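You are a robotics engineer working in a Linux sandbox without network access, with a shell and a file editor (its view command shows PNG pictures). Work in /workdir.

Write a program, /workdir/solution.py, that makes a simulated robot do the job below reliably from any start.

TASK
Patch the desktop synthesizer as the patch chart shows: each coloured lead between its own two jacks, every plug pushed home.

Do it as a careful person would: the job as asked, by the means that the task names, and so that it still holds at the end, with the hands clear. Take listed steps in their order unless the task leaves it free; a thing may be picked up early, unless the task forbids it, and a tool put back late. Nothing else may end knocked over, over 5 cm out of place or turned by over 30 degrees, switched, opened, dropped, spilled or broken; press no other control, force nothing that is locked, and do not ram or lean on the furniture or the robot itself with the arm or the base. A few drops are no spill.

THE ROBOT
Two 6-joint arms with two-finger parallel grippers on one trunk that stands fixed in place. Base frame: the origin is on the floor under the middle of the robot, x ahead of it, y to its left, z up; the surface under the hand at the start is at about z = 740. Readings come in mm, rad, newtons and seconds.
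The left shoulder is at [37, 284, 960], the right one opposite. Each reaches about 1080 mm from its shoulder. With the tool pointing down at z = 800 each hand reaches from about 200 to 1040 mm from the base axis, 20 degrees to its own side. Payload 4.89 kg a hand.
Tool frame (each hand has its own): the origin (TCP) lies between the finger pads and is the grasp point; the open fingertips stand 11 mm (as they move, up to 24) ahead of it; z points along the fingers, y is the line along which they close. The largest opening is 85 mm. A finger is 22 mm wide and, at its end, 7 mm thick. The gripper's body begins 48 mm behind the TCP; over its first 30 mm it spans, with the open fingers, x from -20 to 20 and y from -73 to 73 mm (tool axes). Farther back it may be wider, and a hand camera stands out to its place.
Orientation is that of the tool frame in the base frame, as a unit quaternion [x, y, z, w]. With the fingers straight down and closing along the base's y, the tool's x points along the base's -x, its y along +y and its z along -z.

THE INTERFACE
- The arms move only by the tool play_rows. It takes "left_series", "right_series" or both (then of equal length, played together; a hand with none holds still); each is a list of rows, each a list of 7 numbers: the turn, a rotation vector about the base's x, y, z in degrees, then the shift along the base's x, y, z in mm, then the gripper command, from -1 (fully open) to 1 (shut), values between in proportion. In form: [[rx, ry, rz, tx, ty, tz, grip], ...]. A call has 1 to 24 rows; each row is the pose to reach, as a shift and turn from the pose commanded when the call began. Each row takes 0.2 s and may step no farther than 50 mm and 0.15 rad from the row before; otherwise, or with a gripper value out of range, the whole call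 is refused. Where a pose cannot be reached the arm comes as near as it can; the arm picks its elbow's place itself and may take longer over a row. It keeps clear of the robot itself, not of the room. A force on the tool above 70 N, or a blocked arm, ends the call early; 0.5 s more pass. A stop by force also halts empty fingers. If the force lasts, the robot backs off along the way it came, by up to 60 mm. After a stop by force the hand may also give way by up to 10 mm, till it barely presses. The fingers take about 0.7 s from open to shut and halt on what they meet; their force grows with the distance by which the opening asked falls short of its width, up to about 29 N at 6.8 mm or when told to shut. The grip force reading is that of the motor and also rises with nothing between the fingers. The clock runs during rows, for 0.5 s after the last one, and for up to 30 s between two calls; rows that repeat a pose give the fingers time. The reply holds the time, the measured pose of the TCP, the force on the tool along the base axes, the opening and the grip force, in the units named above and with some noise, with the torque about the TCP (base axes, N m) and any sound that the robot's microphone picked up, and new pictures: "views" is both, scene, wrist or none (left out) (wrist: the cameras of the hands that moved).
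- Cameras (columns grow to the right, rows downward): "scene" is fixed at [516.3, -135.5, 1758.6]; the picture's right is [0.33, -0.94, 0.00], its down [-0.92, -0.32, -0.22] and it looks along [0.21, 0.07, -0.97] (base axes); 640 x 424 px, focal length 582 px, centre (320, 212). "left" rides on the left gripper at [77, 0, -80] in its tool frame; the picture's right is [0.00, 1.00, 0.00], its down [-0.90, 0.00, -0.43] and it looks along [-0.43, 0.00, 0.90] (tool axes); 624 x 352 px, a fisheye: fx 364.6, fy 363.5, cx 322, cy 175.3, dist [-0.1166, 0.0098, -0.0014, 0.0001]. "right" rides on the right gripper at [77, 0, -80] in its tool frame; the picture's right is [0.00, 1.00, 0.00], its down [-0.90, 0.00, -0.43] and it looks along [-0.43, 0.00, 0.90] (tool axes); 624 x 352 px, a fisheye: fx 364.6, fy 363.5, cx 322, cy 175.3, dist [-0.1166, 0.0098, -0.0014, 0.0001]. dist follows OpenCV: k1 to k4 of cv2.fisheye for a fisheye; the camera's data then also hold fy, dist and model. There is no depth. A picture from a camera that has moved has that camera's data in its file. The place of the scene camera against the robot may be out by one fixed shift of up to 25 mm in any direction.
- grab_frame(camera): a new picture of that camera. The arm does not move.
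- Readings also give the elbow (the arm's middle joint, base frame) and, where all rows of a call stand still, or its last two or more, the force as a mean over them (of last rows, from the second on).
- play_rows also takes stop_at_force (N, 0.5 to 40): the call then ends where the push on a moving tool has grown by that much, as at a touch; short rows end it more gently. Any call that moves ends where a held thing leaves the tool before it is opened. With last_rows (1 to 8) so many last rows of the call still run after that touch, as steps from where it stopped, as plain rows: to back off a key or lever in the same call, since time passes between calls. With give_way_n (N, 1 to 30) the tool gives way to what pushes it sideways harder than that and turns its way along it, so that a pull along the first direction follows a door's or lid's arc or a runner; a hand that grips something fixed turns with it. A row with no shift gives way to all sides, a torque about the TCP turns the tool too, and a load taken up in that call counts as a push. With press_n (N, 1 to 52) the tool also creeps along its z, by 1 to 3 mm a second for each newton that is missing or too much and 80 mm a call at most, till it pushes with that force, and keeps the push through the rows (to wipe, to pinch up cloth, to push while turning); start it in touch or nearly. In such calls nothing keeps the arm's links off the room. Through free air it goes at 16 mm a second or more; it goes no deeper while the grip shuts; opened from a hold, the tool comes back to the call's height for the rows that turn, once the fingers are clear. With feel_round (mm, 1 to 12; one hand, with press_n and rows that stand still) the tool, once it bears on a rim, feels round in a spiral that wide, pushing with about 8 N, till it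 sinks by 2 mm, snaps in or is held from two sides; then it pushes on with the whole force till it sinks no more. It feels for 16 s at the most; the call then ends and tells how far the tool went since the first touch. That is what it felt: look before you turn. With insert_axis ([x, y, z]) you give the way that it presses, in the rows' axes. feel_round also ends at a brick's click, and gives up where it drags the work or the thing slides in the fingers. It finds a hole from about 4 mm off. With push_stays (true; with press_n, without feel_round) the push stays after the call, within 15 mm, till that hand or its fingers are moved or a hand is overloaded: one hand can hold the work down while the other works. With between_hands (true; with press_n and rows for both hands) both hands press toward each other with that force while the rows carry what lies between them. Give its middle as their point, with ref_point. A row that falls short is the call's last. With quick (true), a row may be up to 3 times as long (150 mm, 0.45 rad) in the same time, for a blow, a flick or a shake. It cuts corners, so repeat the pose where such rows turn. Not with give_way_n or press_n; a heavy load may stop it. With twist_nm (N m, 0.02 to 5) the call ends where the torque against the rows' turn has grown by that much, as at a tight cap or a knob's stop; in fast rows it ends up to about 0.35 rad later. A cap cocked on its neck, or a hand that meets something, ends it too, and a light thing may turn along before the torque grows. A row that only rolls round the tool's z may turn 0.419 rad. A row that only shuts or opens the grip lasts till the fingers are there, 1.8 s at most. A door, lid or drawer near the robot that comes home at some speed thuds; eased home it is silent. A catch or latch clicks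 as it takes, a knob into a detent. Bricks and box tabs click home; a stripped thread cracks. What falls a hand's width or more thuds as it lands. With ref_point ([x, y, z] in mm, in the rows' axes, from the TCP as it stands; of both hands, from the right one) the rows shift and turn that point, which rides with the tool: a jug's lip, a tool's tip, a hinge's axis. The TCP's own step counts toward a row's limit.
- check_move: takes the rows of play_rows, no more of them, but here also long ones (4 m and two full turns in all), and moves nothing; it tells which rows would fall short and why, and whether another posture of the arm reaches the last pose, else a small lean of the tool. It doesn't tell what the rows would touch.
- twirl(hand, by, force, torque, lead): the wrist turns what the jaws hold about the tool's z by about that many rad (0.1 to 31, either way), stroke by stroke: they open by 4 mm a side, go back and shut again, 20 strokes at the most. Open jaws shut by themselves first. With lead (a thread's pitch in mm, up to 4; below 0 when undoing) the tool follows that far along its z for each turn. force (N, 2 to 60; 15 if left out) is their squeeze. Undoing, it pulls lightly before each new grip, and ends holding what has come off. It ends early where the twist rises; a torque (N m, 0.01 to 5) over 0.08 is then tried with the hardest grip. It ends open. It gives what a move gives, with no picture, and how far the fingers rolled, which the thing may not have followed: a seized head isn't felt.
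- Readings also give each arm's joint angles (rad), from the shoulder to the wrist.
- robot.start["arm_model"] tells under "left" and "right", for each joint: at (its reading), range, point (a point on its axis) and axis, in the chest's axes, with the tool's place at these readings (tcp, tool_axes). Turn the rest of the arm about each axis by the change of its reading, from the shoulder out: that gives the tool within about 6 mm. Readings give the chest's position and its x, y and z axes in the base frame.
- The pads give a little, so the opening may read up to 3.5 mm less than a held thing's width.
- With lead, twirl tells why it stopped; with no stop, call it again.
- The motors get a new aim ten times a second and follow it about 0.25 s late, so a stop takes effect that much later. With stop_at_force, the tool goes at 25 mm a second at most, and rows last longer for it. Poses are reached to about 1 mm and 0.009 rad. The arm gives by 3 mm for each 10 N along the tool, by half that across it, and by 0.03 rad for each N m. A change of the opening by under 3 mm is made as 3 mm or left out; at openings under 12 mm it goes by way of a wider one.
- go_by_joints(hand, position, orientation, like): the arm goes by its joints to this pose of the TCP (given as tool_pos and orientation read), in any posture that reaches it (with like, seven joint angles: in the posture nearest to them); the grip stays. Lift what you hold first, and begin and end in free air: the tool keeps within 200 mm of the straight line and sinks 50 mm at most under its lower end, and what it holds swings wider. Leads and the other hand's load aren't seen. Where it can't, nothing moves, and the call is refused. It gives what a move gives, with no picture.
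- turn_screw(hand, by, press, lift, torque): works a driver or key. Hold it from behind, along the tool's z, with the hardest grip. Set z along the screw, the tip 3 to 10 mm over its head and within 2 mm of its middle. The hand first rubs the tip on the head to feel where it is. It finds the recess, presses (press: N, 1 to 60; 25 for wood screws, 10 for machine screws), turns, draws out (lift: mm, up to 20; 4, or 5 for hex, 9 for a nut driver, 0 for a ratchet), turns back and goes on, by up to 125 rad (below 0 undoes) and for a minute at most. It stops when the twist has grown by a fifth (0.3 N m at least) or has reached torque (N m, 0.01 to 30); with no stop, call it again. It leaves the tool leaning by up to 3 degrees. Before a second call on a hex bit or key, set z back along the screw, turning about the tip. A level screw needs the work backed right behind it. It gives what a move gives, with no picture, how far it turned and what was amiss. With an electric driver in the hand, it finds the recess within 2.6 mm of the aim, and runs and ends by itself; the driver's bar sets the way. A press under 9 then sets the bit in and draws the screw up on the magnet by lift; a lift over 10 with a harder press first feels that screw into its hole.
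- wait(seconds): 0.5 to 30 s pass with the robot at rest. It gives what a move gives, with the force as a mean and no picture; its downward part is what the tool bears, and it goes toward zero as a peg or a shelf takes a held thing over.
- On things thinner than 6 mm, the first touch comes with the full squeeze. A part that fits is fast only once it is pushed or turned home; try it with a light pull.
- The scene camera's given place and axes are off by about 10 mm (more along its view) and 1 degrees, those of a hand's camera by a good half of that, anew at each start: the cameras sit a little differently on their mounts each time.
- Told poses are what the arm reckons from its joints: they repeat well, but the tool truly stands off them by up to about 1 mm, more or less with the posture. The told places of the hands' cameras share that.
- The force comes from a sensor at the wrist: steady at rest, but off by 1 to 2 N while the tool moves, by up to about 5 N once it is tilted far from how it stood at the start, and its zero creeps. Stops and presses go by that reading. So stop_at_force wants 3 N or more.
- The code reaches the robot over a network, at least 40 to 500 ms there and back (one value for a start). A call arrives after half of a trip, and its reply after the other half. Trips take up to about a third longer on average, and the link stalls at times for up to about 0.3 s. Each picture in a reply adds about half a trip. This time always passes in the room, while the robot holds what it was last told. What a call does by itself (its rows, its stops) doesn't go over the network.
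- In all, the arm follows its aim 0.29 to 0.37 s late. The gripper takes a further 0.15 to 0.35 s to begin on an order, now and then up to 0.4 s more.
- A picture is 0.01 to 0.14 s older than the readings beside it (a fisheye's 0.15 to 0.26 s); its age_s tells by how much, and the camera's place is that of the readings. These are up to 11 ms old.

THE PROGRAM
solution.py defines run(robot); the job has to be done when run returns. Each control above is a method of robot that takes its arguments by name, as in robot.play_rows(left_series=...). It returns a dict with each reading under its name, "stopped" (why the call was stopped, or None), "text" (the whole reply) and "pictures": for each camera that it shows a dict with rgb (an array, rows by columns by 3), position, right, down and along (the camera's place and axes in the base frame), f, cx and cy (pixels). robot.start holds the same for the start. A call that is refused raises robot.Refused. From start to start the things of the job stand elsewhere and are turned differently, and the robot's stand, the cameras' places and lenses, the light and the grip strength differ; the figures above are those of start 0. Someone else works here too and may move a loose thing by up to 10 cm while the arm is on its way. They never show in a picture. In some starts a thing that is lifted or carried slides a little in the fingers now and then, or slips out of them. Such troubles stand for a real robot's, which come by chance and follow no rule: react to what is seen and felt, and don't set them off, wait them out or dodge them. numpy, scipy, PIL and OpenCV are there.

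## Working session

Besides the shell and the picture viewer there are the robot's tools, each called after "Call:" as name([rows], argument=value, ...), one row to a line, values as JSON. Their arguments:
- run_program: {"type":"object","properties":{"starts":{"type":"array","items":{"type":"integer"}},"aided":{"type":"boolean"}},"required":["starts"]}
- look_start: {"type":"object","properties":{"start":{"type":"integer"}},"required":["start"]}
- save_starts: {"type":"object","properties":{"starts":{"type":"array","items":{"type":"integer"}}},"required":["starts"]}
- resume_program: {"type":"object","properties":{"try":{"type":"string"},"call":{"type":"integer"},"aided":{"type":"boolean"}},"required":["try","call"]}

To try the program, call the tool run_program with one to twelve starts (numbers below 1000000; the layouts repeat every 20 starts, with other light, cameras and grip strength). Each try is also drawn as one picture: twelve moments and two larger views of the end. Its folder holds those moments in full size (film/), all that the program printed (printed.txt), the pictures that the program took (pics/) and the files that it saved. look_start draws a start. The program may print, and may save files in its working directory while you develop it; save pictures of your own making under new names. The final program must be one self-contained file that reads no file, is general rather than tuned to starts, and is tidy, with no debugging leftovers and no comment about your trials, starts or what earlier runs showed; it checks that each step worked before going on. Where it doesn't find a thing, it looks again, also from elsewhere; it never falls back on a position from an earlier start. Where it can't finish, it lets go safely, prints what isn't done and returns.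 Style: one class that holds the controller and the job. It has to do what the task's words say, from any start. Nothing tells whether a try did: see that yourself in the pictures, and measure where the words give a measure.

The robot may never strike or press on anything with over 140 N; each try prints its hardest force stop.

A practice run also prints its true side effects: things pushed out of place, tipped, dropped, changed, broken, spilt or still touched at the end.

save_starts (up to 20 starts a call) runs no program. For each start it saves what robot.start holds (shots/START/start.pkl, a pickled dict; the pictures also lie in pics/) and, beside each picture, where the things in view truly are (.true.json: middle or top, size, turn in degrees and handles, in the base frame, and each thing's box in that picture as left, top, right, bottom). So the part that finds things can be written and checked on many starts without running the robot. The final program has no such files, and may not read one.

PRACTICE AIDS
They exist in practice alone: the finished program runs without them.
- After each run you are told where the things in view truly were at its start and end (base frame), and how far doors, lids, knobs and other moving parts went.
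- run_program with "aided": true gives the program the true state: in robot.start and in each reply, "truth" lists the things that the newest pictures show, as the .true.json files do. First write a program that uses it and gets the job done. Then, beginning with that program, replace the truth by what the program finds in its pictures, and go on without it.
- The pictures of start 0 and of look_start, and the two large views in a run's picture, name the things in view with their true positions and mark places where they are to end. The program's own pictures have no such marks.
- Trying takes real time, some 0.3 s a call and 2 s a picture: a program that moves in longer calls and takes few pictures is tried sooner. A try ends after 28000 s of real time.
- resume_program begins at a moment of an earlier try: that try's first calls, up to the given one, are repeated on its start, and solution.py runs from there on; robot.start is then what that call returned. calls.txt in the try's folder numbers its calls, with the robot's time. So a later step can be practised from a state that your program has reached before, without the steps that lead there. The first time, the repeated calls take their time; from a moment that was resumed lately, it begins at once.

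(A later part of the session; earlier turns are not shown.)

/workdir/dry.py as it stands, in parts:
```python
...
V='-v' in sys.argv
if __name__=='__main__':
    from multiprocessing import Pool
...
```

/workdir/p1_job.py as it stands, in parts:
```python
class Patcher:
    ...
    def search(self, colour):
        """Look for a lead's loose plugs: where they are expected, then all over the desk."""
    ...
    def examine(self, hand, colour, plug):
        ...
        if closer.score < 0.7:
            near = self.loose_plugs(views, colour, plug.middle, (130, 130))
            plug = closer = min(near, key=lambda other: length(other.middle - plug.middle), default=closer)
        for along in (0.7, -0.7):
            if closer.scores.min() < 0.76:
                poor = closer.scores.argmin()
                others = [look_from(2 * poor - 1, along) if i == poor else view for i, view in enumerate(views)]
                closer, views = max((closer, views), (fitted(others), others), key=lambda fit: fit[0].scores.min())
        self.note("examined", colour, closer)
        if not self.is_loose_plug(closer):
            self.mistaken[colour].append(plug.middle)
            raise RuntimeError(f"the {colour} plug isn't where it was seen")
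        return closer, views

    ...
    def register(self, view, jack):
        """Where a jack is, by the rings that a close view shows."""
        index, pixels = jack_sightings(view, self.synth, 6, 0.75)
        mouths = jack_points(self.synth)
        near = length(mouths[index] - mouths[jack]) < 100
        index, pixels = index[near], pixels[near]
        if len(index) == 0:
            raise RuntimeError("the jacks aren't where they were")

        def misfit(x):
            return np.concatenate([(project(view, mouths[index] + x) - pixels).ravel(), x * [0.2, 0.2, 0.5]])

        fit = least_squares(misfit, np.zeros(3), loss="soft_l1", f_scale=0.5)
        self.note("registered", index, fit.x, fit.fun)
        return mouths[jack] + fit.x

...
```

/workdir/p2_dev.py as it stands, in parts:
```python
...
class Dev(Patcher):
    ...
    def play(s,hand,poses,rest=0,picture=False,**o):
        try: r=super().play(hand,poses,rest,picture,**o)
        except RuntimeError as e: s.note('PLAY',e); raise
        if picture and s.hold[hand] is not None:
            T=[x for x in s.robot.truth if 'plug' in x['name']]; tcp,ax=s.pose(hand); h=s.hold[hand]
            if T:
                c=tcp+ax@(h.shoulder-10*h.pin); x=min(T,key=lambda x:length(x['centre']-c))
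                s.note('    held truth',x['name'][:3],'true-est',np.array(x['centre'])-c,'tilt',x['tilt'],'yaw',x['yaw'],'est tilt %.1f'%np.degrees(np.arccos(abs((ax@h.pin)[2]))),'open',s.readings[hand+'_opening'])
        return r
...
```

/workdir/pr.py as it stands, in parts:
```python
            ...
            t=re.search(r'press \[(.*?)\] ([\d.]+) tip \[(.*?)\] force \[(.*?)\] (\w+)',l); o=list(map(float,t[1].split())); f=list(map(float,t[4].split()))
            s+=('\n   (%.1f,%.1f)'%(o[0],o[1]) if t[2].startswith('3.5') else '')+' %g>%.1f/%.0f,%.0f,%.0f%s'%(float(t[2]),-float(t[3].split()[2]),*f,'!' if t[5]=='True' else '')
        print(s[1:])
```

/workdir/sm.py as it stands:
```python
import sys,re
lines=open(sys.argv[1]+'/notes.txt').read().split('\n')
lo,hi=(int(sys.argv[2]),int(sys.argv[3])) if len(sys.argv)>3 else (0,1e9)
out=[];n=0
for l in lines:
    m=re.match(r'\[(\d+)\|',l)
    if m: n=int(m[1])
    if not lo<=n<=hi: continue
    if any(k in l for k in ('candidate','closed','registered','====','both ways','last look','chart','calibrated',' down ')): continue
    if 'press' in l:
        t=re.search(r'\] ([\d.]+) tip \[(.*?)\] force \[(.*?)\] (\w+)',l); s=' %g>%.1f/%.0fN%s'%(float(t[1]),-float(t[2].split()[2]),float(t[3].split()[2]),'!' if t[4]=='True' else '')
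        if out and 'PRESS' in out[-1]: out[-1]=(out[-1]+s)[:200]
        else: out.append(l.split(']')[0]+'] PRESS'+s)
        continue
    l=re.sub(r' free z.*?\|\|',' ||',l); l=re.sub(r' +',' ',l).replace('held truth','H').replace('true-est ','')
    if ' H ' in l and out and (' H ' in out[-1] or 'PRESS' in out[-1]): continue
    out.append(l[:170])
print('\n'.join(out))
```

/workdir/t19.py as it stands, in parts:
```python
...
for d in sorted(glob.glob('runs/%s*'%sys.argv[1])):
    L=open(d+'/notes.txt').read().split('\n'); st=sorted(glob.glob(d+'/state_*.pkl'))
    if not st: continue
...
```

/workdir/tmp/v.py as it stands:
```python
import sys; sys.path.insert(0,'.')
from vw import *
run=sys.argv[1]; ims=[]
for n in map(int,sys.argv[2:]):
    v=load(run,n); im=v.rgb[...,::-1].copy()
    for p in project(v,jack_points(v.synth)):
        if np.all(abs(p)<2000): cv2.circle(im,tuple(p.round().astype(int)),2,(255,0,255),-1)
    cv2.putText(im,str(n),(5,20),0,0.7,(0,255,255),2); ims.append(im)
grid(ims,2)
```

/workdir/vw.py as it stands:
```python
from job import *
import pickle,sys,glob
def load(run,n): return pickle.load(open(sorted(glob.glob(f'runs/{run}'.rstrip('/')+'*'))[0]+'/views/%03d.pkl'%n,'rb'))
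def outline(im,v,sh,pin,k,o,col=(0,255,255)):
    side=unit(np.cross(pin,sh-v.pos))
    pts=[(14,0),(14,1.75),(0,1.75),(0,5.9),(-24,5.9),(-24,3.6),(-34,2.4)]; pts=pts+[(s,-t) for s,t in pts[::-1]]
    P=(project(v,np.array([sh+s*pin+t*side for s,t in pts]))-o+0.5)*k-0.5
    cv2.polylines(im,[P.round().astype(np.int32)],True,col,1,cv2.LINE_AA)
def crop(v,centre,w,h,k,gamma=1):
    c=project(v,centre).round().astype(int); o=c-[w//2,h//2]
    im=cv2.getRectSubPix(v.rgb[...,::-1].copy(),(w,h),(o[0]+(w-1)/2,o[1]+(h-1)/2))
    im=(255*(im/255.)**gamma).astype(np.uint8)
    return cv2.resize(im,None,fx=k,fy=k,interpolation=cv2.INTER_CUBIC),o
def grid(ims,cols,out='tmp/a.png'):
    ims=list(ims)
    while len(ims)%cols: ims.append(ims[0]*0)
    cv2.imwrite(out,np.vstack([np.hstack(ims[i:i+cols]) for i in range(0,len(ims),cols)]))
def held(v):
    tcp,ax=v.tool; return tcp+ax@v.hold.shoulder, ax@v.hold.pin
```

Call:
run_program(starts=[21,24,26,29,30,31,32,33,22,28], aided=true)

```text
start 21: the program ran to its end; ended at 481 s after 150 calls; force stops 0; side effects: none; picture: runs/017_start21/film.png
truly, at the start (base frame, mm): red synth lead middle [826.0, -224.0, 742.0]; red mini plug middle [710.0, -209.0, 746.0], turned 97.0 degrees; red mini plug middle [715.0, -249.0, 746.0], turned 97.0 degrees; blue synth lead middle [872.0, 270.0, 743.0]; blue mini plug middle [765.0, 319.0, 746.0], turned 71.0 degrees; blue mini plug middle [751.0, 281.0, 746.0], turned 71.0 degrees; yellow synth lead middle [777.0, -332.0, 742.0]; yellow mini plug middle [665.0, -290.0, 746.0], turned 79.0 degrees; yellow mini plug middle [658.0, -330.0, 746.0], turned 79.0 degrees; green synth lead middle [847.0, 210.0, 742.0]; green mini plug middle [761.0, 218.0,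 746.0], turned 106.0 degrees; green mini plug middle [772.0, 180.0, 746.0], turned 106.0 degrees; white synth lead middle [855.0, 375.0, 742.0]; white mini plug middle [741.0, 412.0, 746.0], turned 82.0 degrees; white mini plug middle [735.0, 372.0, 746.0], turned 82.0 degrees; valve middle [681.0, 520.0, 791.0], turned -90.0 degrees
truly, at the end (base frame, mm): red synth lead middle [790.0, 43.0, 822.0]; red mini plug middle [739.0, 107.0, 800.0], turned -33.0 degrees; red mini plug middle [739.0, 65.0, 800.0], turned 92.0 degrees; blue synth lead middle [872.0, 272.0, 743.0]; blue mini plug middle [765.0, 319.0, 746.0], turned 71.0 degrees; blue mini plug middle [752.0, 284.0, 746.0], turned 76.0 degrees; yellow synth lead middle [777.0, -332.0, 742.0]; yellow mini plug middle [665.0, -290.0, 746.0], turned 79.0 degrees; yellow mini plug middle [658.0, -330.0, 746.0], turned 79.0 degrees; green synth lead middle [753.0, -52.0, 803.0]; green mini plug middle [739.0, -103.0, 800.0], turned 93.0 degrees; green mini plug middle [691.0, 8.0, 796.0], turned 70.0 degrees; white synth lead middle [855.0, 375.0, 742.0]; white mini plug middle [741.0, 412.0, 746.0], turned 82.0 degrees; white mini plug middle [735.0, 372.0, 746.0], turned 82.0 degrees; desktop synthesizer middle [751.0, -19.0, 772.0], turned -90.0 degrees
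the green plug didn't go into its jack
a move fell short (None)
tributeError: 'NoneType' object has no attribute 'taken_at'

clock 480.6 real 839

start 24: the program ran to its end; ended at 1024 s after 340 calls; force stops 0; side effects: none; picture: runs/017_start24/film.png
truly, at the start (base frame, mm): red synth lead middle [772.0, -391.0, 742.0]; red mini plug middle [658.0, -364.0, 746.0], turned 82.0 degrees; red mini plug middle [652.0, -403.0, 746.0], turned 82.0 degrees; blue synth lead middle [885.0, 162.0, 743.0]; blue mini plug middle [766.0, 171.0, 746.0], turned 95.0 degrees; blue mini plug middle [769.0, 131.0, 746.0], turned 99.0 degrees; yellow synth lead middle [890.0, -464.0, 742.0]; yellow mini plug middle [775.0, -429.0, 746.0], turned 83.0 degrees; yellow mini plug middle [770.0, -469.0, 746.0], turned 83.0 degrees; green synth lead middle [790.0, 126.0, 742.0]; green mini plug middle [668.0, 105.0, 746.0], turned 110.0 degrees; green mini plug middle [688.0, 70.0, 746.0], turned 104.0 degrees; white synth lead middle [872.0, 241.0, 742.0]; white mini plug middle [753.0, 247.0, 746.0], turned 97.0 degrees; white mini plug middle [758.0, 207.0, 746.0], turned 97.0 degrees; valve middle [661.0, 370.0, 791.0], turned -90.0 degrees
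truly, at the end (base frame, mm): red synth lead middle [827.0, -95.0, 820.0]; red mini plug middle [788.0, -23.0, 800.0], turned -62.0 degrees; red mini plug middle [792.0, -64.0, 800.0], turned 93.0 degrees; blue synth lead middle [838.0, -70.0, 837.0]; blue mini plug middle [740.0, -27.0, 800.0], turned 16.0 degrees; blue mini plug middle [800.0, -148.0, 800.0], turned 67.0 degrees; yellow synth lead middle [828.0, -108.0, 866.0]; yellow mini plug middle [803.0, -190.0, 800.0], turned 95.0 degrees; yellow mini plug middle [744.0, -69.0, 800.0], turned -129.0 degrees; green synth lead middle [843.0, -188.0, 809.0]; green mini plug middle [807.0, -232.0, 800.0], turned 94.0 degrees; green mini plug middle [756.0, -194.0, 800.0], turned 108.0 degrees; white synth lead middle [825.0, -186.0, 853.0]; white mini plug middle [759.0, -236.0, 800.0], turned 78.0 degrees; white mini plug middle [752.0, -152.0, 800.0], turned 98.0 degrees; brass thumb nut middle [676.0, 547.0, 905.0], turned -90.0 degrees
All leads are patched.
clock 1023.7 real 1687

start 26: the program ran to its end; ended at 1003 s after 327 calls; force stops 0; side effects: none; picture: runs/017_start26/film.png
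truly, at the start (base frame, mm): red synth lead middle [823.0, -274.0, 742.0]; red mini plug middle [707.0, -254.0, 746.0], turned 91.0 degrees; red mini plug middle [707.0, -294.0, 746.0], turned 91.0 degrees; blue synth lead middle [828.0, 200.0, 745.0]; blue mini plug middle [741.0, 279.0, 746.0], turned 62.0 degrees; blue mini plug middle [715.0, 247.0, 746.0], turned 58.0 degrees; yellow synth lead middle [723.0, -367.0, 742.0]; yellow mini plug middle [626.0, -297.0, 746.0], turned 64.0 degrees; yellow mini plug middle [608.0, -333.0, 746.0], turned 64.0 degrees; green synth lead middle [816.0, 159.0, 745.0]; green mini plug middle [698.0, 187.0, 746.0], turned 80.0 degrees; green mini plug middle [699.0, 151.0, 746.0], turned 80.0 degrees; white synth lead middle [712.0, 293.0, 742.0]; white mini plug middle [617.0, 305.0, 746.0], turned 58.0 degrees; white mini plug middle [596.0, 272.0, 746.0], turned 58.0 degrees; valve middle [681.0, 470.0, 791.0], turned -90.0 degrees
truly, at the end (base frame, mm): red synth lead middle [797.0, 41.0, 825.0]; red mini plug middle [732.0, 86.0, 800.0], turned -25.0 degrees; red mini plug middle [730.0, 45.0, 800.0], turned 88.0 degrees; blue synth lead middle [777.0, 36.0, 837.0]; blue mini plug middle [684.0, 89.0, 800.0], turned 20.0 degrees; blue mini plug middle [726.0, -39.0, 800.0], turned 59.0 degrees; yellow synth lead middle [729.0, -47.0, 842.0]; yellow mini plug middle [724.0, -81.0, 802.0], turned 87.0 degrees; yellow mini plug middle [682.0, 47.0, 800.0], turned -98.0 degrees; green synth lead middle [754.0, -74.0, 808.0]; green mini plug middle [722.0, -123.0, 800.0], turned 80.0 degrees; green mini plug middle [676.0, -79.0, 800.0], turned 70.0 degrees; white synth lead middle [743.0, -75.0, 850.0]; white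 mini plug middle [675.0, -121.0, 800.0], turned 126.0 degrees; white mini plug middle [678.0, -37.0, 800.0], turned 85.0 degrees; brass thumb nut middle [626.0, 647.0, 905.0], turned -90.0 degrees
All leads are patched.
clock 1002.5 real 1677

start 29: the program ran to its end; ended at 1504 s after 542 calls; force stops 0; side effects: none; picture: runs/017_start29/film.png
truly, at the start (base frame, mm): red synth lead middle [716.0, -159.0, 742.0]; red mini plug middle [596.0, -152.0, 746.0], turned 96.0 degrees; red mini plug middle [601.0, -191.0, 746.0], turned 96.0 degrees; blue synth lead middle [728.0, 345.0, 743.0]; blue mini plug middle [610.0, 327.0, 746.0], turned 109.0 degrees; blue mini plug middle [623.0, 289.0, 746.0], turned 109.0 degrees; yellow synth lead middle [711.0, -287.0, 742.0]; yellow mini plug middle [596.0, -256.0, 746.0], turned 85.0 degrees; yellow mini plug middle [592.0, -296.0, 746.0], turned 85.0 degrees; green synth lead middle [790.0, 192.0, 742.0]; green mini plug middle [693.0, 263.0, 746.0], turned 63.0 degrees; green mini plug middle [675.0, 227.0, 746.0], turned 63.0 degrees; white synth lead middle [819.0, 348.0, 743.0]; white mini plug middle [704.0, 380.0, 746.0], turned 83.0 degrees; white mini plug middle [700.0, 340.0, 746.0], turned 84.0 degrees; valve middle [681.0, 520.0, 791.0], turned -90.0 degrees
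truly, at the end (base frame, mm): red synth lead middle [773.0, 79.0, 823.0]; red mini plug middle [782.0, 136.0, 800.0], turned 77.0 degrees; red mini plug middle [779.0, 94.0, 800.0], turned -30.0 degrees; blue synth lead middle [774.0, 124.0, 821.0]; blue mini plug middle [733.0, 139.0, 800.0], turned 75.0 degrees; blue mini plug middle [774.0, 10.0, 800.0], turned 66.0 degrees; yellow synth lead middle [739.0, 52.0, 816.0]; yellow mini plug middle [771.0, -32.0, 800.0], turned 171.0 degrees; yellow mini plug middle [731.0, 97.0, 800.0], turned -56.0 degrees; green synth lead middle [788.0, -44.0, 813.0]; green mini plug middle [769.0, -74.0, 800.0], turned 85.0 degrees; green mini plug middle [723.0, -29.0, 800.0], turned 80.0 degrees; white synth lead middle [757.0, -54.0, 834.0]; white mini plug middle [726.0, 13.0, 800.0], turned -1.0 degrees; white mini plug middle [721.0, -71.0, 800.0], turned -107.0 degrees; valve middle [611.0, 520.0, 791.0], turned -90.0 degrees
the yellow plug didn't go into its jack
the yellow plug didn't go into its jack
the white plug has moved
the jacks aren't to be seen
the white plug has moved
the jacks aren't to be seen
the jacks aren't to be seen
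All leads are patched.
clock 1504.4 real 2751

start 30: the program ran to its end; ended at 1053 s after 355 calls; force stops 0; side effects: none; picture: runs/017_start30/film.png
truly, at the start (base frame, mm): red synth lead middle [754.0, -267.0, 742.0]; red mini plug middle [653.0, -255.0, 746.0], turned 110.0 degrees; red mini plug middle [666.0, -293.0, 746.0], turned 110.0 degrees; blue synth lead middle [747.0, 231.0, 743.0]; blue mini plug middle [630.0, 270.0, 746.0], turned 76.0 degrees; blue mini plug middle [633.0, 238.0, 746.0], turned 81.0 degrees; yellow synth lead middle [665.0, -323.0, 742.0]; yellow mini plug middle [558.0, -265.0, 746.0], turned 79.0 degrees; yellow mini plug middle [550.0, -305.0, 746.0], turned 79.0 degrees; green synth lead middle [689.0, 188.0, 742.0]; green mini plug middle [569.0, 194.0, 746.0], turned 92.0 degrees; green mini plug middle [574.0, 155.0, 746.0], turned 97.0 degrees; white synth lead middle [654.0, 306.0, 742.0]; white mini plug middle [541.0, 344.0, 746.0], turned 81.0 degrees; white mini plug middle [535.0, 305.0, 746.0], turned 81.0 degrees; valve middle [581.0, 470.0, 791.0], turned -90.0 degrees
truly, at the end (base frame, mm): red synth lead middle [593.0, 66.0, 846.0]; red mini plug middle [631.0, 91.0, 800.0], turned -47.0 degrees; red mini plug middle [631.0, 49.0, 800.0], turned 89.0 degrees; blue synth lead middle [677.0, 47.0, 824.0]; blue mini plug middle [583.0, 91.0, 800.0], turned 99.0 degrees; blue mini plug middle [632.0, -35.0, 800.0], turned 60.0 degrees; yellow synth lead middle [666.0, 8.0, 857.0]; yellow mini plug middle [632.0, -76.0, 800.0], turned 86.0 degrees; yellow mini plug middle [583.0, 49.0, 800.0], turned -163.0 degrees; green synth lead middle [668.0, -59.0, 809.0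]; green mini plug middle [632.0, -119.0, 800.0], turned 100.0 degrees; green mini plug middle [584.0, -77.0, 800.0], turned 164.0 degrees; white synth lead middle [651.0, -82.0, 843.0]; white mini plug middle [584.0, -35.0, 800.0], turned 89.0 degrees; white mini plug middle [585.0, -119.0, 800.0], turned -63.0 degrees; valve middle [511.0, 470.0, 791.0], turned -90.0 degrees
All leads are patched.
clock 1053.0 real 1848

start 31: the program ran to its end; ended at 1118 s after 360 calls; force stops 0; side effects: none; picture: runs/017_start31/film.png
truly, at the start (base frame, mm): red synth lead middle [788.0, -263.0, 742.0]; red mini plug middle [680.0, -211.0, 746.0], turned 74.0 degrees; red mini plug middle [669.0, -250.0, 746.0], turned 74.0 degrees; blue synth lead middle [687.0, 305.0, 742.0]; blue mini plug middle [568.0, 316.0, 746.0], turned 94.0 degrees; blue mini plug middle [571.0, 277.0, 746.0], turned 94.0 degrees; yellow synth lead middle [661.0, -210.0, 742.0]; yellow mini plug middle [544.0, -230.0, 746.0], turned 110.0 degrees; yellow mini plug middle [557.0, -268.0, 746.0], turned 110.0 degrees; green synth lead middle [700.0, 206.0, 742.0]; green mini plug middle [585.0, 239.0, 746.0], turned 83.0 degrees; green mini plug middle [580.0, 199.0, 746.0], turned 83.0 degrees; white synth lead middle [659.0, 372.0, 742.0]; white mini plug middle [542.0, 400.0, 746.0], turned 86.0 degrees; white mini plug middle [539.0, 360.0, 746.0], turned 86.0 degrees; valve middle [581.0, 520.0, 791.0], turned -90.0 degrees
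truly, at the end (base frame, mm): red synth lead middle [667.0, 37.0, 827.0]; red mini plug middle [617.0, 110.0, 800.0], turned -10.0 degrees; red mini plug middle [618.0, 68.0, 800.0], turned 92.0 degrees; blue synth lead middle [661.0, 56.0, 834.0]; blue mini plug middle [569.0, 109.0, 800.0], turned -43.0 degrees; blue mini plug middle [619.0, -16.0, 800.0], turned 63.0 degrees; yellow synth lead middle [597.0, -46.0, 814.0]; yellow mini plug middle [570.0, 67.0, 800.0], turned -58.0 degrees; yellow mini plug middle [620.0, -58.0, 800.0], turned 94.0 degrees; green synth lead middle [659.0, -40.0, 827.0]; green mini plug middle [620.0, -100.0, 800.0], turned 93.0 degrees; green mini plug middle [572.0, -59.0, 800.0], turned 90.0 degrees; white synth lead middle [642.0, -55.0, 833.0]; white mini plug middle [573.0, -101.0, 802.0], turned 81.0 degrees; white mini plug middle [571.0, -17.0, 800.0], turned 92.0 degrees; valve middle [511.0, 520.0, 791.0], turned -90.0 degrees
All leads are patched.
clock 1118.0 real 1876

start 32: the program ran to its end; ended at 1012 s after 334 calls; force stops 0; side effects: none; picture: runs/017_start32/film.png
truly, at the start (base frame, mm): red synth lead middle [876.0, -298.0, 742.0]; red mini plug middle [761.0, -264.0, 746.0], turned 84.0 degrees; red mini plug middle [757.0, -304.0, 746.0], turned 84.0 degrees; blue synth lead middle [852.0, 236.0, 742.0]; blue mini plug middle [733.0, 249.0, 746.0], turned 93.0 degrees; blue mini plug middle [735.0, 209.0, 746.0], turned 93.0 degrees; yellow synth lead middle [751.0, -341.0, 742.0]; yellow mini plug middle [632.0, -329.0, 746.0], turned 94.0 degrees; yellow mini plug middle [635.0, -369.0, 746.0], turned 94.0 degrees; green synth lead middle [763.0, 192.0,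 742.0]; green mini plug middle [642.0, 194.0, 746.0], turned 124.0 degrees; green mini plug middle [665.0, 161.0, 746.0], turned 124.0 degrees; white synth lead middle [760.0, 294.0, 742.0]; white mini plug middle [641.0, 292.0, 746.0], turned 101.0 degrees; white mini plug middle [648.0, 252.0, 746.0], turned 101.0 degrees; valve middle [611.0, 470.0, 791.0], turned -90.0 degrees
truly, at the end (base frame, mm): red synth lead middle [799.0, 39.0, 823.0]; red mini plug middle [731.0, 67.0, 800.0], turned -37.0 degrees; red mini plug middle [729.0, 25.0, 800.0], turned 89.0 degrees; blue synth lead middle [771.0, 24.0, 836.0]; blue mini plug middle [723.0, -58.0, 800.0], turned 62.0 degrees; blue mini plug middle [683.0, 70.0, 800.0], turned -96.0 degrees; yellow synth lead middle [706.0, -68.0, 818.0]; yellow mini plug middle [720.0, -100.0, 800.0], turned 89.0 degrees; yellow mini plug middle [681.0, 29.0, 800.0], turned -102.0 degrees; green synth lead middle [765.0, -117.0, 805.0]; green mini plug middle [672.0, -97.0, 800.0], turned 79.0 degrees; green mini plug middle [717.0, -142.0, 800.0], turned 86.0 degrees; white synth lead middle [743.0, -100.0, 837.0]; white mini plug middle [670.0, -139.0, 800.0], turned 87.0 degrees; white mini plug middle [675.0, -55.0, 800.0], turned 88.0 degrees; valve middle [611.0, 470.0, 791.0], turned -90.0 degrees
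All leads are patched.
clock 1011.8 real 1679

start 33: the program ran to its end; ended at 1339 s after 417 calls; force stops 0; side effects: none; picture: runs/017_start33/film.png
truly, at the start (base frame, mm): red synth lead middle [797.0, -346.0, 742.0]; red mini plug middle [685.0, -303.0, 746.0], turned 79.0 degrees; red mini plug middle [677.0, -343.0, 746.0], turned 79.0 degrees; blue synth lead middle [940.0, 210.0, 742.0]; blue mini plug middle [826.0, 240.0, 746.0], turned 85.0 degrees; blue mini plug middle [819.0, 193.0, 746.0], turned 92.0 degrees; yellow synth lead middle [878.0, -405.0, 742.0]; yellow mini plug middle [762.0, -378.0, 746.0], turned 86.0 degrees; yellow mini plug middle [760.0, -418.0, 746.0], turned 87.0 degrees; green synth lead middle [853.0, 177.0, 743.0]; green mini plug middle [736.0, 139.0, 746.0], turned 116.0 degrees; green mini plug middle [762.0, 107.0, 746.0], turned 116.0 degrees; white synth lead middle [768.0, 232.0, 742.0]; white mini plug middle [653.0, 264.0, 746.0], turned 84.0 degrees; white mini plug middle [649.0, 224.0, 746.0], turned 84.0 degrees; valve middle [661.0, 420.0, 791.0], turned -90.0 degrees
truly, at the end (base frame, mm): red synth lead middle [793.0, 39.0, 801.0]; red mini plug middle [760.0, 22.0, 800.0], turned 77.0 degrees; red mini plug middle [766.0, -19.0, 800.0], turned -4.0 degrees; blue synth lead middle [709.0, -62.0, 798.0]; blue mini plug middle [776.0, -103.0, 800.0], turned -67.0 degrees; blue mini plug middle [713.0, 17.0, 800.0], turned 62.0 degrees; yellow synth lead middle [776.0, -100.0, 837.0]; yellow mini plug middle [781.0, -144.0, 800.0], turned 95.0 degrees; yellow mini plug middle [718.0, -25.0, 800.0], turned -87.0 degrees; green synth lead middle [813.0, -124.0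, 810.0]; green mini plug middle [786.0, -186.0, 800.0], turned 99.0 degrees; green mini plug middle [733.0, -150.0, 800.0], turned 89.0 degrees; white synth lead middle [801.0, -146.0, 839.0]; white mini plug middle [728.0, -109.0, 801.0], turned 95.0 degrees; white mini plug middle [738.0, -192.0, 800.0], turned -98.0 degrees; valve middle [661.0, 420.0, 791.0], turned -90.0 degrees
All leads are patched.
clock 1339.2 real 2323

start 22: the program ran to its end; ended at 1193 s after 433 calls; force stops 0; side effects: none; picture: runs/017_start22/film.png
truly, at the start (base frame, mm): red synth lead middle [775.0, -248.0, 742.0]; red mini plug middle [678.0, -178.0, 746.0], turned 64.0 degrees; red mini plug middle [661.0, -214.0, 746.0], turned 64.0 degrees; blue synth lead middle [639.0, 293.0, 744.0]; blue mini plug middle [553.0, 372.0, 746.0], turned 53.0 degrees; blue mini plug middle [529.0, 340.0, 746.0], turned 53.0 degrees; yellow synth lead middle [671.0, -166.0, 744.0]; yellow mini plug middle [553.0, -161.0, 746.0], turned 96.0 degrees; yellow mini plug middle [557.0, -201.0, 746.0], turned 96.0 degrees; green synth lead middle [748.0, 356.0, 742.0]; green mini plug middle [629.0, 357.0, 746.0], turned 99.0 degrees; green mini plug middle [635.0, 317.0, 746.0], turned 99.0 degrees; white synth lead middle [673.0, 434.0, 742.0]; white mini plug middle [556.0, 455.0, 746.0], turned 90.0 degrees; white mini plug middle [555.0, 415.0, 746.0], turned 90.0 degrees; desktop synthesizer middle [630.0, 57.0, 772.0], turned -81.0 degrees
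truly, at the end (base frame, mm): red synth lead middle [616.0, 108.0, 810.0]; red mini plug middle [597.0, 179.0, 800.0], turned -136.0 degrees; red mini plug middle [604.0, 138.0, 800.0], turned 99.0 degrees; blue synth lead middle [620.0, 123.0, 832.0]; blue mini plug middle [550.0, 171.0, 800.0], turned -76.0 degrees; blue mini plug middle [618.0, 55.0, 802.0], turned 74.0 degrees; yellow synth lead middle [643.0, 104.0, 835.0]; yellow mini plug middle [557.0, 130.0, 800.0], turned -37.0 degrees; yellow mini plug middle [625.0, 13.0, 800.0], turned 106.0 degrees; green synth lead middle [655.0, 36.0, 811.0]; green mini plug middle [632.0, -28.0, 800.0], turned 102.0 degrees; green mini plug middle [577.0, 5.0, 800.0], turned 71.0 degrees; white synth lead middle [647.0, 14.0, 842.0]; white mini plug middle [585.0, -36.0, 800.0], turned 81.0 degrees; white mini plug middle [571.0, 47.0, 800.0], turned 96.0 degrees; valve middle [511.0, 570.0, 791.0], turned -90.0 degrees
the red plug didn't go into its jack
All leads are patched.
clock 1192.5 real 2005

start 28: the program ran to its end; ended at 1848 s after 666 calls; force stops 0; side effects: none; picture: runs/017_start28/film.png
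truly, at the start (base frame, mm): red synth lead middle [779.0, -327.0, 742.0]; red mini plug middle [661.0, -308.0, 746.0], turned 91.0 degrees; red mini plug middle [661.0, -348.0, 746.0], turned 91.0 degrees; blue synth lead middle [907.0, 150.0, 742.0]; blue mini plug middle [789.0, 169.0, 746.0], turned 90.0 degrees; blue mini plug middle [789.0, 129.0, 746.0], turned 90.0 degrees; yellow synth lead middle [923.0, -378.0, 742.0]; yellow mini plug middle [803.0, -373.0, 746.0], turned 97.0 degrees; yellow mini plug middle [808.0, -413.0, 746.0], turned 97.0 degrees; green synth lead middle [772.0, 90.0, 742.0]; green mini plug middle [659.0, 130.0, 746.0], turned 80.0 degrees; green mini plug middle [652.0, 91.0, 746.0], turned 80.0 degrees; white synth lead middle [810.0, 193.0, 742.0]; white mini plug middle [706.0, 227.0, 746.0], turned 63.0 degrees; white mini plug middle [688.0, 191.0, 746.0], turned 63.0 degrees; valve middle [661.0, 420.0, 791.0], turned -90.0 degrees
truly, at the end (base frame, mm): red synth lead middle [784.0, -52.0, 828.0]; red mini plug middle [786.0, 29.0, 801.0], turned 90.0 degrees; red mini plug middle [792.0, -12.0, 800.0], turned 21.0 degrees; blue synth lead middle [818.0, 5.0, 826.0]; blue mini plug middle [805.0, -95.0, 800.0], turned 65.0 degrees; blue mini plug middle [738.0, 22.0, 800.0], turned -88.0 degrees; yellow synth lead middle [808.0, -104.0, 815.0]; yellow mini plug middle [745.0, -19.0, 800.0], turned -87.0 degrees; yellow mini plug middle [811.0, -137.0, 800.0], turned 138.0 degrees; green synth lead middle [767.0, -217.0, 799.0]; green mini plug middle [818.0, -178.0, 800.0], turned -19.0 degrees; green mini plug middle [764.0, -144.0, 800.0], turned -139.0 degrees; white synth lead middle [747.0, -83.0, 822.0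]; white mini plug middle [770.0, -186.0, 800.0], turned 151.0 degrees; white mini plug middle [758.0, -103.0, 800.0], turned 99.0 degrees; valve middle [661.0, 420.0, 791.0], turned -90.0 degrees
the red plug isn't where it was seen
a move fell short (stopped in row 2 (left hand): t
the yellow plug didn't go into its jack
the jacks aren't where they were
All leads are patched.
clock 1848.3 real 3162
```

```bash
cd /workdir && cat > pr2.py <<'E'
import sys,re,glob
# usage: pr2.py RUNGLOB [regex on the insert line] ; prints force logs
def blocks(d):
    L=open(d+'/notes.txt').read().split('\n'); out=[];cur=None
    for l in L:
        if ' insert ' in l: cur=[l]; out.append(cur)
        elif '====' in l or 'TROUBLE' in l: cur=None
        elif cur is not None and ('press' in l or 'held truth' in l or 'registered' in l): cur.append(l)
    return out
def parse(l):
    t=re.search(r'press \[(.*?)\] (\S+) tip \[(.*?)\] force \[(.*?)\] (\w+)',l)
    return list(map(float,t[1].split())),float(t[2]),-float(t[3].split()[2]),list(map(float,t[4].split())),t[5]=='True'
if __name__=='__main__':
  for d in sorted(glob.glob(f'runs/{sys.argv[1]}*')):
    for b in blocks(d):
        P=[parse(l) for l in b if 'press' in l]; ok=any(p[4] for p in P)
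        if len(sys.argv)>2 and not re.search(sys.argv[2],b[0]+(' OK' if ok else ' FAIL')): continue
        print(d[5:],b[0][:48],[re.sub(r' +',' ',l.split('true-est')[1])[:42] for l in b if 'held truth' in l][-1:],'OK' if ok else 'FAIL')
        s='';last=None
        for o,g,dep,f,sn in P[:26]:
            s+=(' (%.1f,%.1f)'%(o[0],o[1]) if o!=last else '')+' %.0f>%.1f/%.0f%s'%(g,dep,f[2],'!' if sn else ''); last=o
        print('   ',s)
E
python3 pr2.py 017_start26 'yellow \(4'; python3 pr2.py 017_start31 'white \(5'; python3 pr2.py 017_start33 'white \(3';python3 pr2.py 017_start22 'blue \(3'; python3 pr2.py 017_start28 'red \(0'; python3 pr2.py 017 FAIL; tail -22 runs/017_start21/notes.txt | cut -c1-170 | grep -v press
```

```text
017_start26 [219|670|v66] insert yellow (4, 0) yaw -2.67 [' [ 0.09 0.24 -1.27] tilt 1 yaw 87.00 est t'] OK
     (0.2,-0.4) -4>-3.5/0 7>3.8/6 8>3.8/6 (0.5,0.4) 8>6.1/3 11>7.3/8 (-0.2,0.3) 11>7.4/8 (-0.8,0.3) 11>7.4/7 (0.2,0.5) 21>11.9/17!
017_start31 [309|997|v89] insert white (5, 1) yaw 0.87 [' [ 2.58 0.3 -0.83] tilt 2 yaw 80.00 est ti'] OK
     (0.2,0.5) -4>-3.4/0 7>-0.5/15 (-1.2,0.5) 6>-0.5/14 (1.6,0.5) 6>-0.5/12 (-2.6,0.5) 7>-0.6/14 (3.0,0.5) 6>-0.4/12 (-0.5,1.8) 7>-0.5/14 (0.9,1.8) 6>-0.4/13 (-0.5,-0.8) 7>-0.7/14 (0.9,-0.8) 6>-0.3/12 (-4.0,0.5) 7>4.2/5 7>6.6/3 (-4.2,1.0) 7>6.6/1 (-4.0,0.3) 7>6.6/2 11>7.5/7 21>11.6/20!
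017_start33 [358|1159|v101] insert white (3, 1) yaw 6.99 [' [-0.14 -0.71 0.18] tilt 1 yaw 95.00 est t'] OK
     (1.1,-0.9) -4>-4.3/0 7>4.1/3 8>4.5/4 (0.8,-0.2) 8>4.5/5 (0.5,0.4) 8>4.6/3 (1.4,-0.4) 11>8.3/5 21>14.1/13!
017_start22 [245|641|v61] insert blue (3, 0) yaw -20.59 [' [-0.63 0.13 -0.72] tilt 1 yaw 71.00 est t'] OK
     (-0.1,-0.4) -4>-4.0/0 7>3.9/5 8>4.0/6 (-0.6,-1.2) 8>4.2/6 11>7.7/6 21>11.8/17 (-1.6,-1.0) 21>11.9/17 24>13.2/21!
017_start28 [131|406|v58] insert red (0, 0) yaw 8.39 [' [-0.37 0.12 -2.28] tilt 1 yaw 87.00 est t'] OK
     (-0.8,-0.8) -4>-3.7/-0 7>3.5/6 8>3.5/6 (-1.3,-0.6) 8>3.5/6 (-1.7,-0.4) 8>3.7/6 (-1.3,-1.2) 11>7.0/6 21>13.2/13!
017_start21 [126|419|v44] insert green (4, 1) yaw 0.00 [' [ 3.14 -0.84 -0.42] tilt 20 yaw 66.00 est'] FAIL
     (0.3,0.1) -4>-4.1/-0 7>4.0/6 8>4.1/7 (-0.1,0.4) 8>4.2/7 (-0.4,0.8) 8>4.2/6 (0.1,0.3) 11>5.0/12
017_start22 [63|188|v28] insert red (0, 0) yaw 9.41 [' [-1.5 0.03 -2.35] tilt 6 yaw -89.00 est t'] FAIL
     (-0.3,-0.4) -4>-4.3/-0 7>-1.7/16 (-1.7,-0.4) 5>-1.4/12 (1.1,-0.4) 6>-1.1/12 (-3.1,-0.4) 6>-0.7/12 (2.5,-0.4) 6>-0.7/12 (-1.0,0.9) 6>-0.1/12 (0.4,0.9) 7>0.4/12 (-1.0,-1.7) 7>0.7/11 (0.4,-1.7) 8>1.4/12 (-4.5,-0.4) 8>2.0/12 (3.9,-0.4) 9>3.0/11 (-2.4,0.9) 10>3.5/12 (1.8,0.9) 11>4.2/12 (-2.4,-1.7) 11>4.4/13 (1.8,-1.7) 11>4.5/13 (-5.9,-0.4) 12>4.7/13 (5.3,-0.4) 12>4.8/12
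017_start28 [423|1188|v126] insert yellow (4, 0) yaw 8.39 [' [ 0.78 -0.6 -1.04] tilt 13 yaw 99.00 est '] FAIL
     (-0.3,0.1) -4>-3.7/-1 7>4.6/4 8>4.6/5 (-0.8,0.0) 8>4.6/5 (-0.8,0.7) 8>4.6/5 11>4.9/11 (-1.6,0.7) 11>4.9/9 (-1.7,0.1) 12>6.0/8
017_start28 [570|1624|v160] insert white (5, 1) yaw 8.39 [' [-0.36 0.06 -0.33] tilt 6 yaw 116.00 est '] FAIL
    
017_start29 [250|714|v79] insert yellow (4, 0) yaw -3.58 [' [ 0.04 0.41 -1.16] tilt 0 yaw 89.00 est t'] FAIL
     (0.1,0.4) -4>-4.3/0 7>3.2/6 8>3.3/6 11>6.3/8 (-0.1,-0.1) 11>6.3/8 (-0.5,-0.6) 11>6.4/7 (0.2,-0.2) 21>10.4/18 (-0.3,-0.8) 21>10.5/17 (-0.8,-0.9) 21>10.5/17 24>11.6/21 27>12.7/24 (-1.4,-0.9) 27>12.7/24 30>13.1/28 9>5.9/4 18>6.7/18 (-2.0,-0.8) 18>6.8/18 21>10.5/18 24>12.4/19 27>12.9/23 30>13.4/27
017_start29 [346|954|v101] insert yellow (1, 1) yaw -3.58 [' [-0.21 -0.11 -0.95] tilt 5 yaw -120.00 es'] FAIL
     (0.3,0.7) -4>-4.1/-0 7>-0.8/12 (-1.1,0.7) 6>-0.5/10 (1.7,0.7) 6>-0.5/10 (-2.5,0.7) 7>-0.2/10 (3.1,0.7) 7>-0.0/10 (-0.4,2.0) 7>0.3/10 (1.0,2.0) 7>0.7/10 (-0.4,-0.6) 8>1.0/10 (1.0,-0.6) 8>1.9/10 (-3.9,0.7) 9>2.4/10 (4.5,0.7) 9>2.8/9 (-1.8,2.0) 10>3.8/9 (2.4,2.0) 11>4.4/9 (-1.8,-0.6) 11>4.5/11 (2.4,-0.6) 11>4.4/10 (-5.3,0.7) 11>4.8/11 (5.9,0.7) 12>4.6/9
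[150|481|v45] TROUBLE lay_down a move fell short (None)
[150|481|v45] Traceback (most recent call last):
  File "solution.py", line 1487, in run
    try: d.work()
         ~~~~~~^^
  File "solution.py", line 1416, in work
    self.attempt(self.recover, colour)
    ~~~~~~~~~~~~^^^^^^^^^^^^^^^^^^^^^^
  File "solution.py", line 1466, in attempt
    try: step(*a)
         ~~~~^^^^
  File "solution.py", line 1357, in recover
    self.attempt(self.put_back, hand)
    ~~~~~~~~~~~~^^^^^^^^^^^^^^^^^^^^^
  File "solution.py", line 1466, in attempt
    try: step(*a)
         ~~~~^^^^
  File "solution.py", line 1081, in put_back
    tcp, axes = self.hold[hand].taken_at
                ^^^^^^^^^^^^^^^^^^^^^^^^
AttributeError: 'NoneType' object has no attribute 'taken_at'
```

```bash
cd /workdir && python3 sm.py runs/017_start21 95 200 | cut -c1-170 | grep -v "route 0\|PRESS" | head -14; echo; python3 sm.py runs/017_start28 | cut -c1-150 | grep -v "route 0\|PRESS" | sed 's/bare 1.00 //; s/side_z 0.00 //; s/ est tilt.*//'
```

```text
Traceback (most recent call last):
  File "/workdir/sm.py", line 11, in <module>
    t=re.search(r'\] ([\d.]+) tip \[(.*?)\] force \[(.*?)\] (\w+)',l); s=' %g>%.1f/%.0fN%s'%(float(t[1]),-float(t[2].split()[2]),float(t[3].split()[2]),'!' if t[4]=='True' else '')
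                                                                                                   ~^^^
TypeError: 'NoneType' object is not subscriptable
Traceback (most recent call last):
  File "/workdir/sm.py", line 11, in <module>
    t=re.search(r'\] ([\d.]+) tip \[(.*?)\] force \[(.*?)\] (\w+)',l); s=' %g>%.1f/%.0fN%s'%(float(t[1]),-float(t[2].split()[2]),float(t[3].split()[2]),'!' if t[4]=='True' else '')
                                                                                                   ~^^^
TypeError: 'NoneType' object is not subscriptable
```

```bash
cd /workdir && sed -i 's/(\[\\d.\]+) tip/(\\S+) tip/' sm.py && python3 sm.py runs/017_start21 75 200 | cut -c1-170 | grep -v "route 0\|PRESS" | head -14; echo; python3 sm.py runs/017_start28 | cut -c1-150 | grep -v "route 0\|PRESS" | sed 's/bare 1.00 //; s/side_z 0.00 //; s/ est tilt.*//; s/ sc 0...\( \[[^]]*\]\)\? || ... / /; s/examined/ex/'
```

```text
[83|274|v34] examined green mid [762.3 218.8 745.9] head 197 el 0.0 sc 0.87 [0.85 0.86] || gre along 0.5 side -0.3 z -0.1 tilt 90
[83|274|v34] grasp left slant 39 depth 5 side_z 0.00 cost -5.7
[89|286|v35] place [736.07 -17.46 795.96] 180 bare 1.00 rating 0.70 beyond -165.95
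[97|326|v35] insert green (5, 0) yaw 0.00
[100|338|v35] H gre [0.15 0.02 0.65] tilt 1 yaw 92.00 est tilt 0.2 open 11.50
[120|405|v43] examined green mid [750.9 -3. 799.6] head 184 el -10.8 sc 0.74 [0.74 0.72] || gre along -0.1 side 0.1 z 1.3 tilt 74
[120|405|v43] grasp left slant 27 depth 8 side_z 0.00 cost -4.7
[126|419|v44] insert green (4, 1) yaw 0.00
[130|433|v44] H gre [ 3.14 -0.84 -0.42] tilt 20 yaw 66.00 est tilt 12.2 open 11.50
[138|446|v45] TROUBLE advance the green plug didn't go into its jack
[138|446|v45] place [691.06 12.53 795.96] 150 bare 0.99 rating 0.82 beyond -126.31
[148|472|v45] PLAY a move fell short (None)
[148|472|v45] caught [ -1.33 0.45 102.91] [ 1.3 0.1 -1.3]
[150|481|v45] PLAY a move fell short (None)

[2|5|v1] relocated [821.27 -90.11 790. 8.13] [816.51 -88.82 790. 8.2 ]
[8|26|v6] relocated [818.19 -93.22 791.45 8.47] [815.21 -91.24 791.45 8.03]
[18|61|v15] surveyed {'red': [array([ 664., -349., 746.]), array([ 663., -309., 746.])], 'blue': [array([793., 169., 746.]), array([793., 129., 746.])
[24|85|v20] ex red mid [ 663.7 -348.2 745.9] head 181 el 0.0 along -0.7 side 0.3 z -0.1 tilt 90
[24|85|v20] grasp right slant 50 depth 5 cost -7.8
[29|95|v21] place [554.95 -56.03 745.9 ] 180 rating 1.00 beyond -6.83
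[37|131|v21] insert red (1, 0) yaw 8.39
[39|140|v21] H red [ 1.18 -0.1 -0.74] tilt 1 yaw 100.00
[75|239|v38] ex red mid [742.9 -49.5 794.6] head 25 el 0.0 along -60.1 side -12.8 z -5.4 tilt 1
[75|239|v38] TROUBLE advance the red plug isn't where it was seen
[91|293|v51] grasp left slant 80 depth 8 cost -9.5
[97|307|v51] place [640.82 184.08 745.9 ] 180 rating 1.00 beyond -1.43
[105|342|v51] insert red (1, 0) yaw 8.39
[108|355|v51] H red [0.16 0.73 0.96] tilt 1 yaw 21.00
[126|396|v57] ex red mid [626.9 208. 745.9] head 176 el 0.0 along -1.9 side -0.3 z -0.1 tilt 90
[126|396|v57] grasp left slant 50 depth 5 cost -7.8
[131|406|v58] insert red (0, 0) yaw 8.39
[135|420|v58] H red [-0.37 0.12 -2.28] tilt 1 yaw 87.00
[148|440|v59] PLAY a move fell short (stopped in row 3 (left hand): the force on the tool changed by as much as was asked; the commanded pose now lies
[148|440|v59] caught [-37.13 -3.7 56.64] [ 2.8 2.2 -4.6]
[156|468|v64] ex green mid [662.5 129.3 745.9] head 171 el 0.0 along -1.6 side 0.1 z -0.1 tilt 90
[156|468|v64] grasp left slant 39 depth 5 cost -6.5
[162|480|v65] draw 113.40 23
[163|486|v65] place [601.66 -64.3 745.9 ] 120 rating 0.96 beyond -5.17
[172|526|v65] insert green (5, 0) yaw 8.39
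[175|536|v65] H gre [-0.14 0.67 -1.45] tilt 0 yaw 101.00
[205|613|v78] grasp right slant 80 depth 8 cost -9.5
[210|628|v78] place [ 724.03 -379.82 745.9 ] 150 rating 1.00 beyond -27.01
[218|667|v78] insert green (5, 0) yaw 8.39
[221|681|v78] H gre [ 1.56 -0.13 1.59] tilt 2 yaw -19.00
[240|722|v84] ex green mid [ 694.3 -370.8 745.9] head 219 el 0.0 along -1.1 side -0.3 z -0.1 tilt 90
[240|722|v84] grasp right slant 45 depth 5 cost -7.6
[245|733|v85] insert green (4, 1) yaw 8.39
[249|747|v85] H gre [ 1.16 -0.29 0.23] tilt 1 yaw -137.00
[270|796|v91] ex blue mid [792. 168.8 745.9] head 181 el 0.0 along -1.0 side 0.3 z -0.1 tilt 90
[270|796|v91] grasp left slant 27 depth 5 cost -2.7
[276|809|v92] insert blue (3, 0) yaw -11.61
[280|831|v92] H blu [-0.62 0.31 -1.97] tilt 13 yaw 79.00
[319|912|v100] ex blue mid [698.4 59.9 750.2] head 189 el -16.2 along -1.8 side 0.6 z 1.6 tilt 74
[319|912|v100] grasp left slant 40 depth 2.5 side_z -0.68 cost 40.5
[324|926|v101] PLAY a move fell short (stopped in row 2 (left hand): the held thing left the tool; the commanded pose is now the measured one)
[324|926|v101] TROUBLE advance a move fell short (stopped in row 2 (left hand): the held thing left the tool; the commanded pose is now the measured o
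[335|964|v109] ex blue mid [699.3 57.4 748.6] head 188 el -1.7 along -2.3 side 1.2 z 2.5 tilt 86
[335|964|v109] grasp left slant 80 depth 8 cost -9.5
[341|978|v109] place [603.36 26.92 745.9 ] 240 rating 0.96 beyond -13.38
[350|1018|v109] insert blue (3, 0) yaw 18.39
[353|1034|v109] H blu [-1.5 -0.19 3.63] tilt 1 yaw 68.00
[387|1102|v117] ex blue mid [635. 0.8 753.1] head 161 el -24.2 along -1.0 side 0.4 z 1.3 tilt 67
[387|1102|v117] grasp left slant 50 depth 8 cost -9.3
[393|1116|v118] insert blue (0, 1) yaw 8.39
[397|1127|v118] H blu [ 1.22 0.07 -1.26] tilt 2 yaw -87.00
[418|1177|v125] ex yellow mid [ 811.8 -411.4 745.9] head 187 el 0.0 along -2.0 side -1.1 z -0.1 tilt 90
[418|1177|v125] grasp right slant 27 depth 5 cost -3.5
[423|1188|v126] insert yellow (4, 0) yaw 8.39
[426|1206|v126] H yel [ 0.78 -0.6 -1.04] tilt 13 yaw 99.00
[438|1223|v127] TROUBLE advance the yellow plug didn't go into its jack
[438|1223|v127] place [ 726.22 -394.66 745.9 ] 180 rating 1.00 beyond 0.00
[455|1282|v134] ex yellow mid [ 727.9 -396.6 748.1] head 182 el -12.7 along -0.9 side -0.4 z -0.3 tilt 76
[455|1282|v134] grasp right slant 50 depth 8 cost -9.1
[460|1294|v135] draw 78.40 16
[461|1299|v135] place [ 689.98 -354.52 745.9 ] 180 rating 0.96 beyond 0.23
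[469|1337|v135] insert yellow (4, 0) yaw 8.39
[472|1352|v135] H yel [ 0.49 0.43 -0.64] tilt 1 yaw 138.00
[491|1396|v141] ex yellow mid [ 690. -307.5 748.4] head 251 el -15.3 along -0.7 side 0.1 z -0.1 tilt 74
[491|1396|v141] grasp right slant 45 depth 8 cost -8.8
[497|1410|v142] insert yellow (1, 1) yaw 8.39
[502|1432|v142] H yel [ 0.17 -0.27 -0.4 ] tilt 0 yaw -85.00
[524|1488|v150] ex white mid [670.9 202.9 745.9] head 139 el 0.0 along -2.3 side -0.9 z -0.1 tilt 90
[524|1488|v150] grasp left slant 50 depth 5 cost -7.8
[530|1502|v151] draw 8.40 2
[531|1504|v151] place [660.04 156.59 745.9 ] 180 rating 0.96 beyond 26.59
[540|1543|v151] insert white (3, 1) yaw 8.39
[543|1560|v151] H whi [ 0.1 0.74 -2.1 ] tilt 1 yaw 98.00
[564|1610|v159] ex white mid [674.8 141.5 745.9] head 118 el 0.0 along -0.2 side -0.9 z -0.1 tilt 90
[564|1610|v159] grasp left slant 33 depth 5 cost -5.5
[570|1624|v160] insert white (5, 1) yaw 8.39
[575|1650|v160] H whi [-0.36 0.06 -0.33] tilt 6 yaw 116.00
[575|1650|v161] TROUBLE advance the jacks aren't where they were
[575|1650|v161] place [622.09 105.5 745.9 ] 120 rating 0.93 beyond -1.71
[592|1712|v168] ex white mid [636.6 95.6 748.3] head 116 el 2.0 along -0.7 side -0.3 z 2.4 tilt 90
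[592|1712|v168] grasp left slant 33 depth 6.5 cost -5.9
[598|1727|v169] insert white (5, 1) yaw 8.39
[603|1748|v169] H whi [ 2.5 0.88 -2.02] tilt 4 yaw 152.00
[665|1845|v174] inspected [ 0 1 2 3 6 7 8 9 10 11] [0 0 0 0 2 2 0 0 0 0 0 0 2 2]
```

```bash
cd /workdir && python3 tmp/v.py 017_start28 17 23 24 68 69 161
```

```text
(no output)
```

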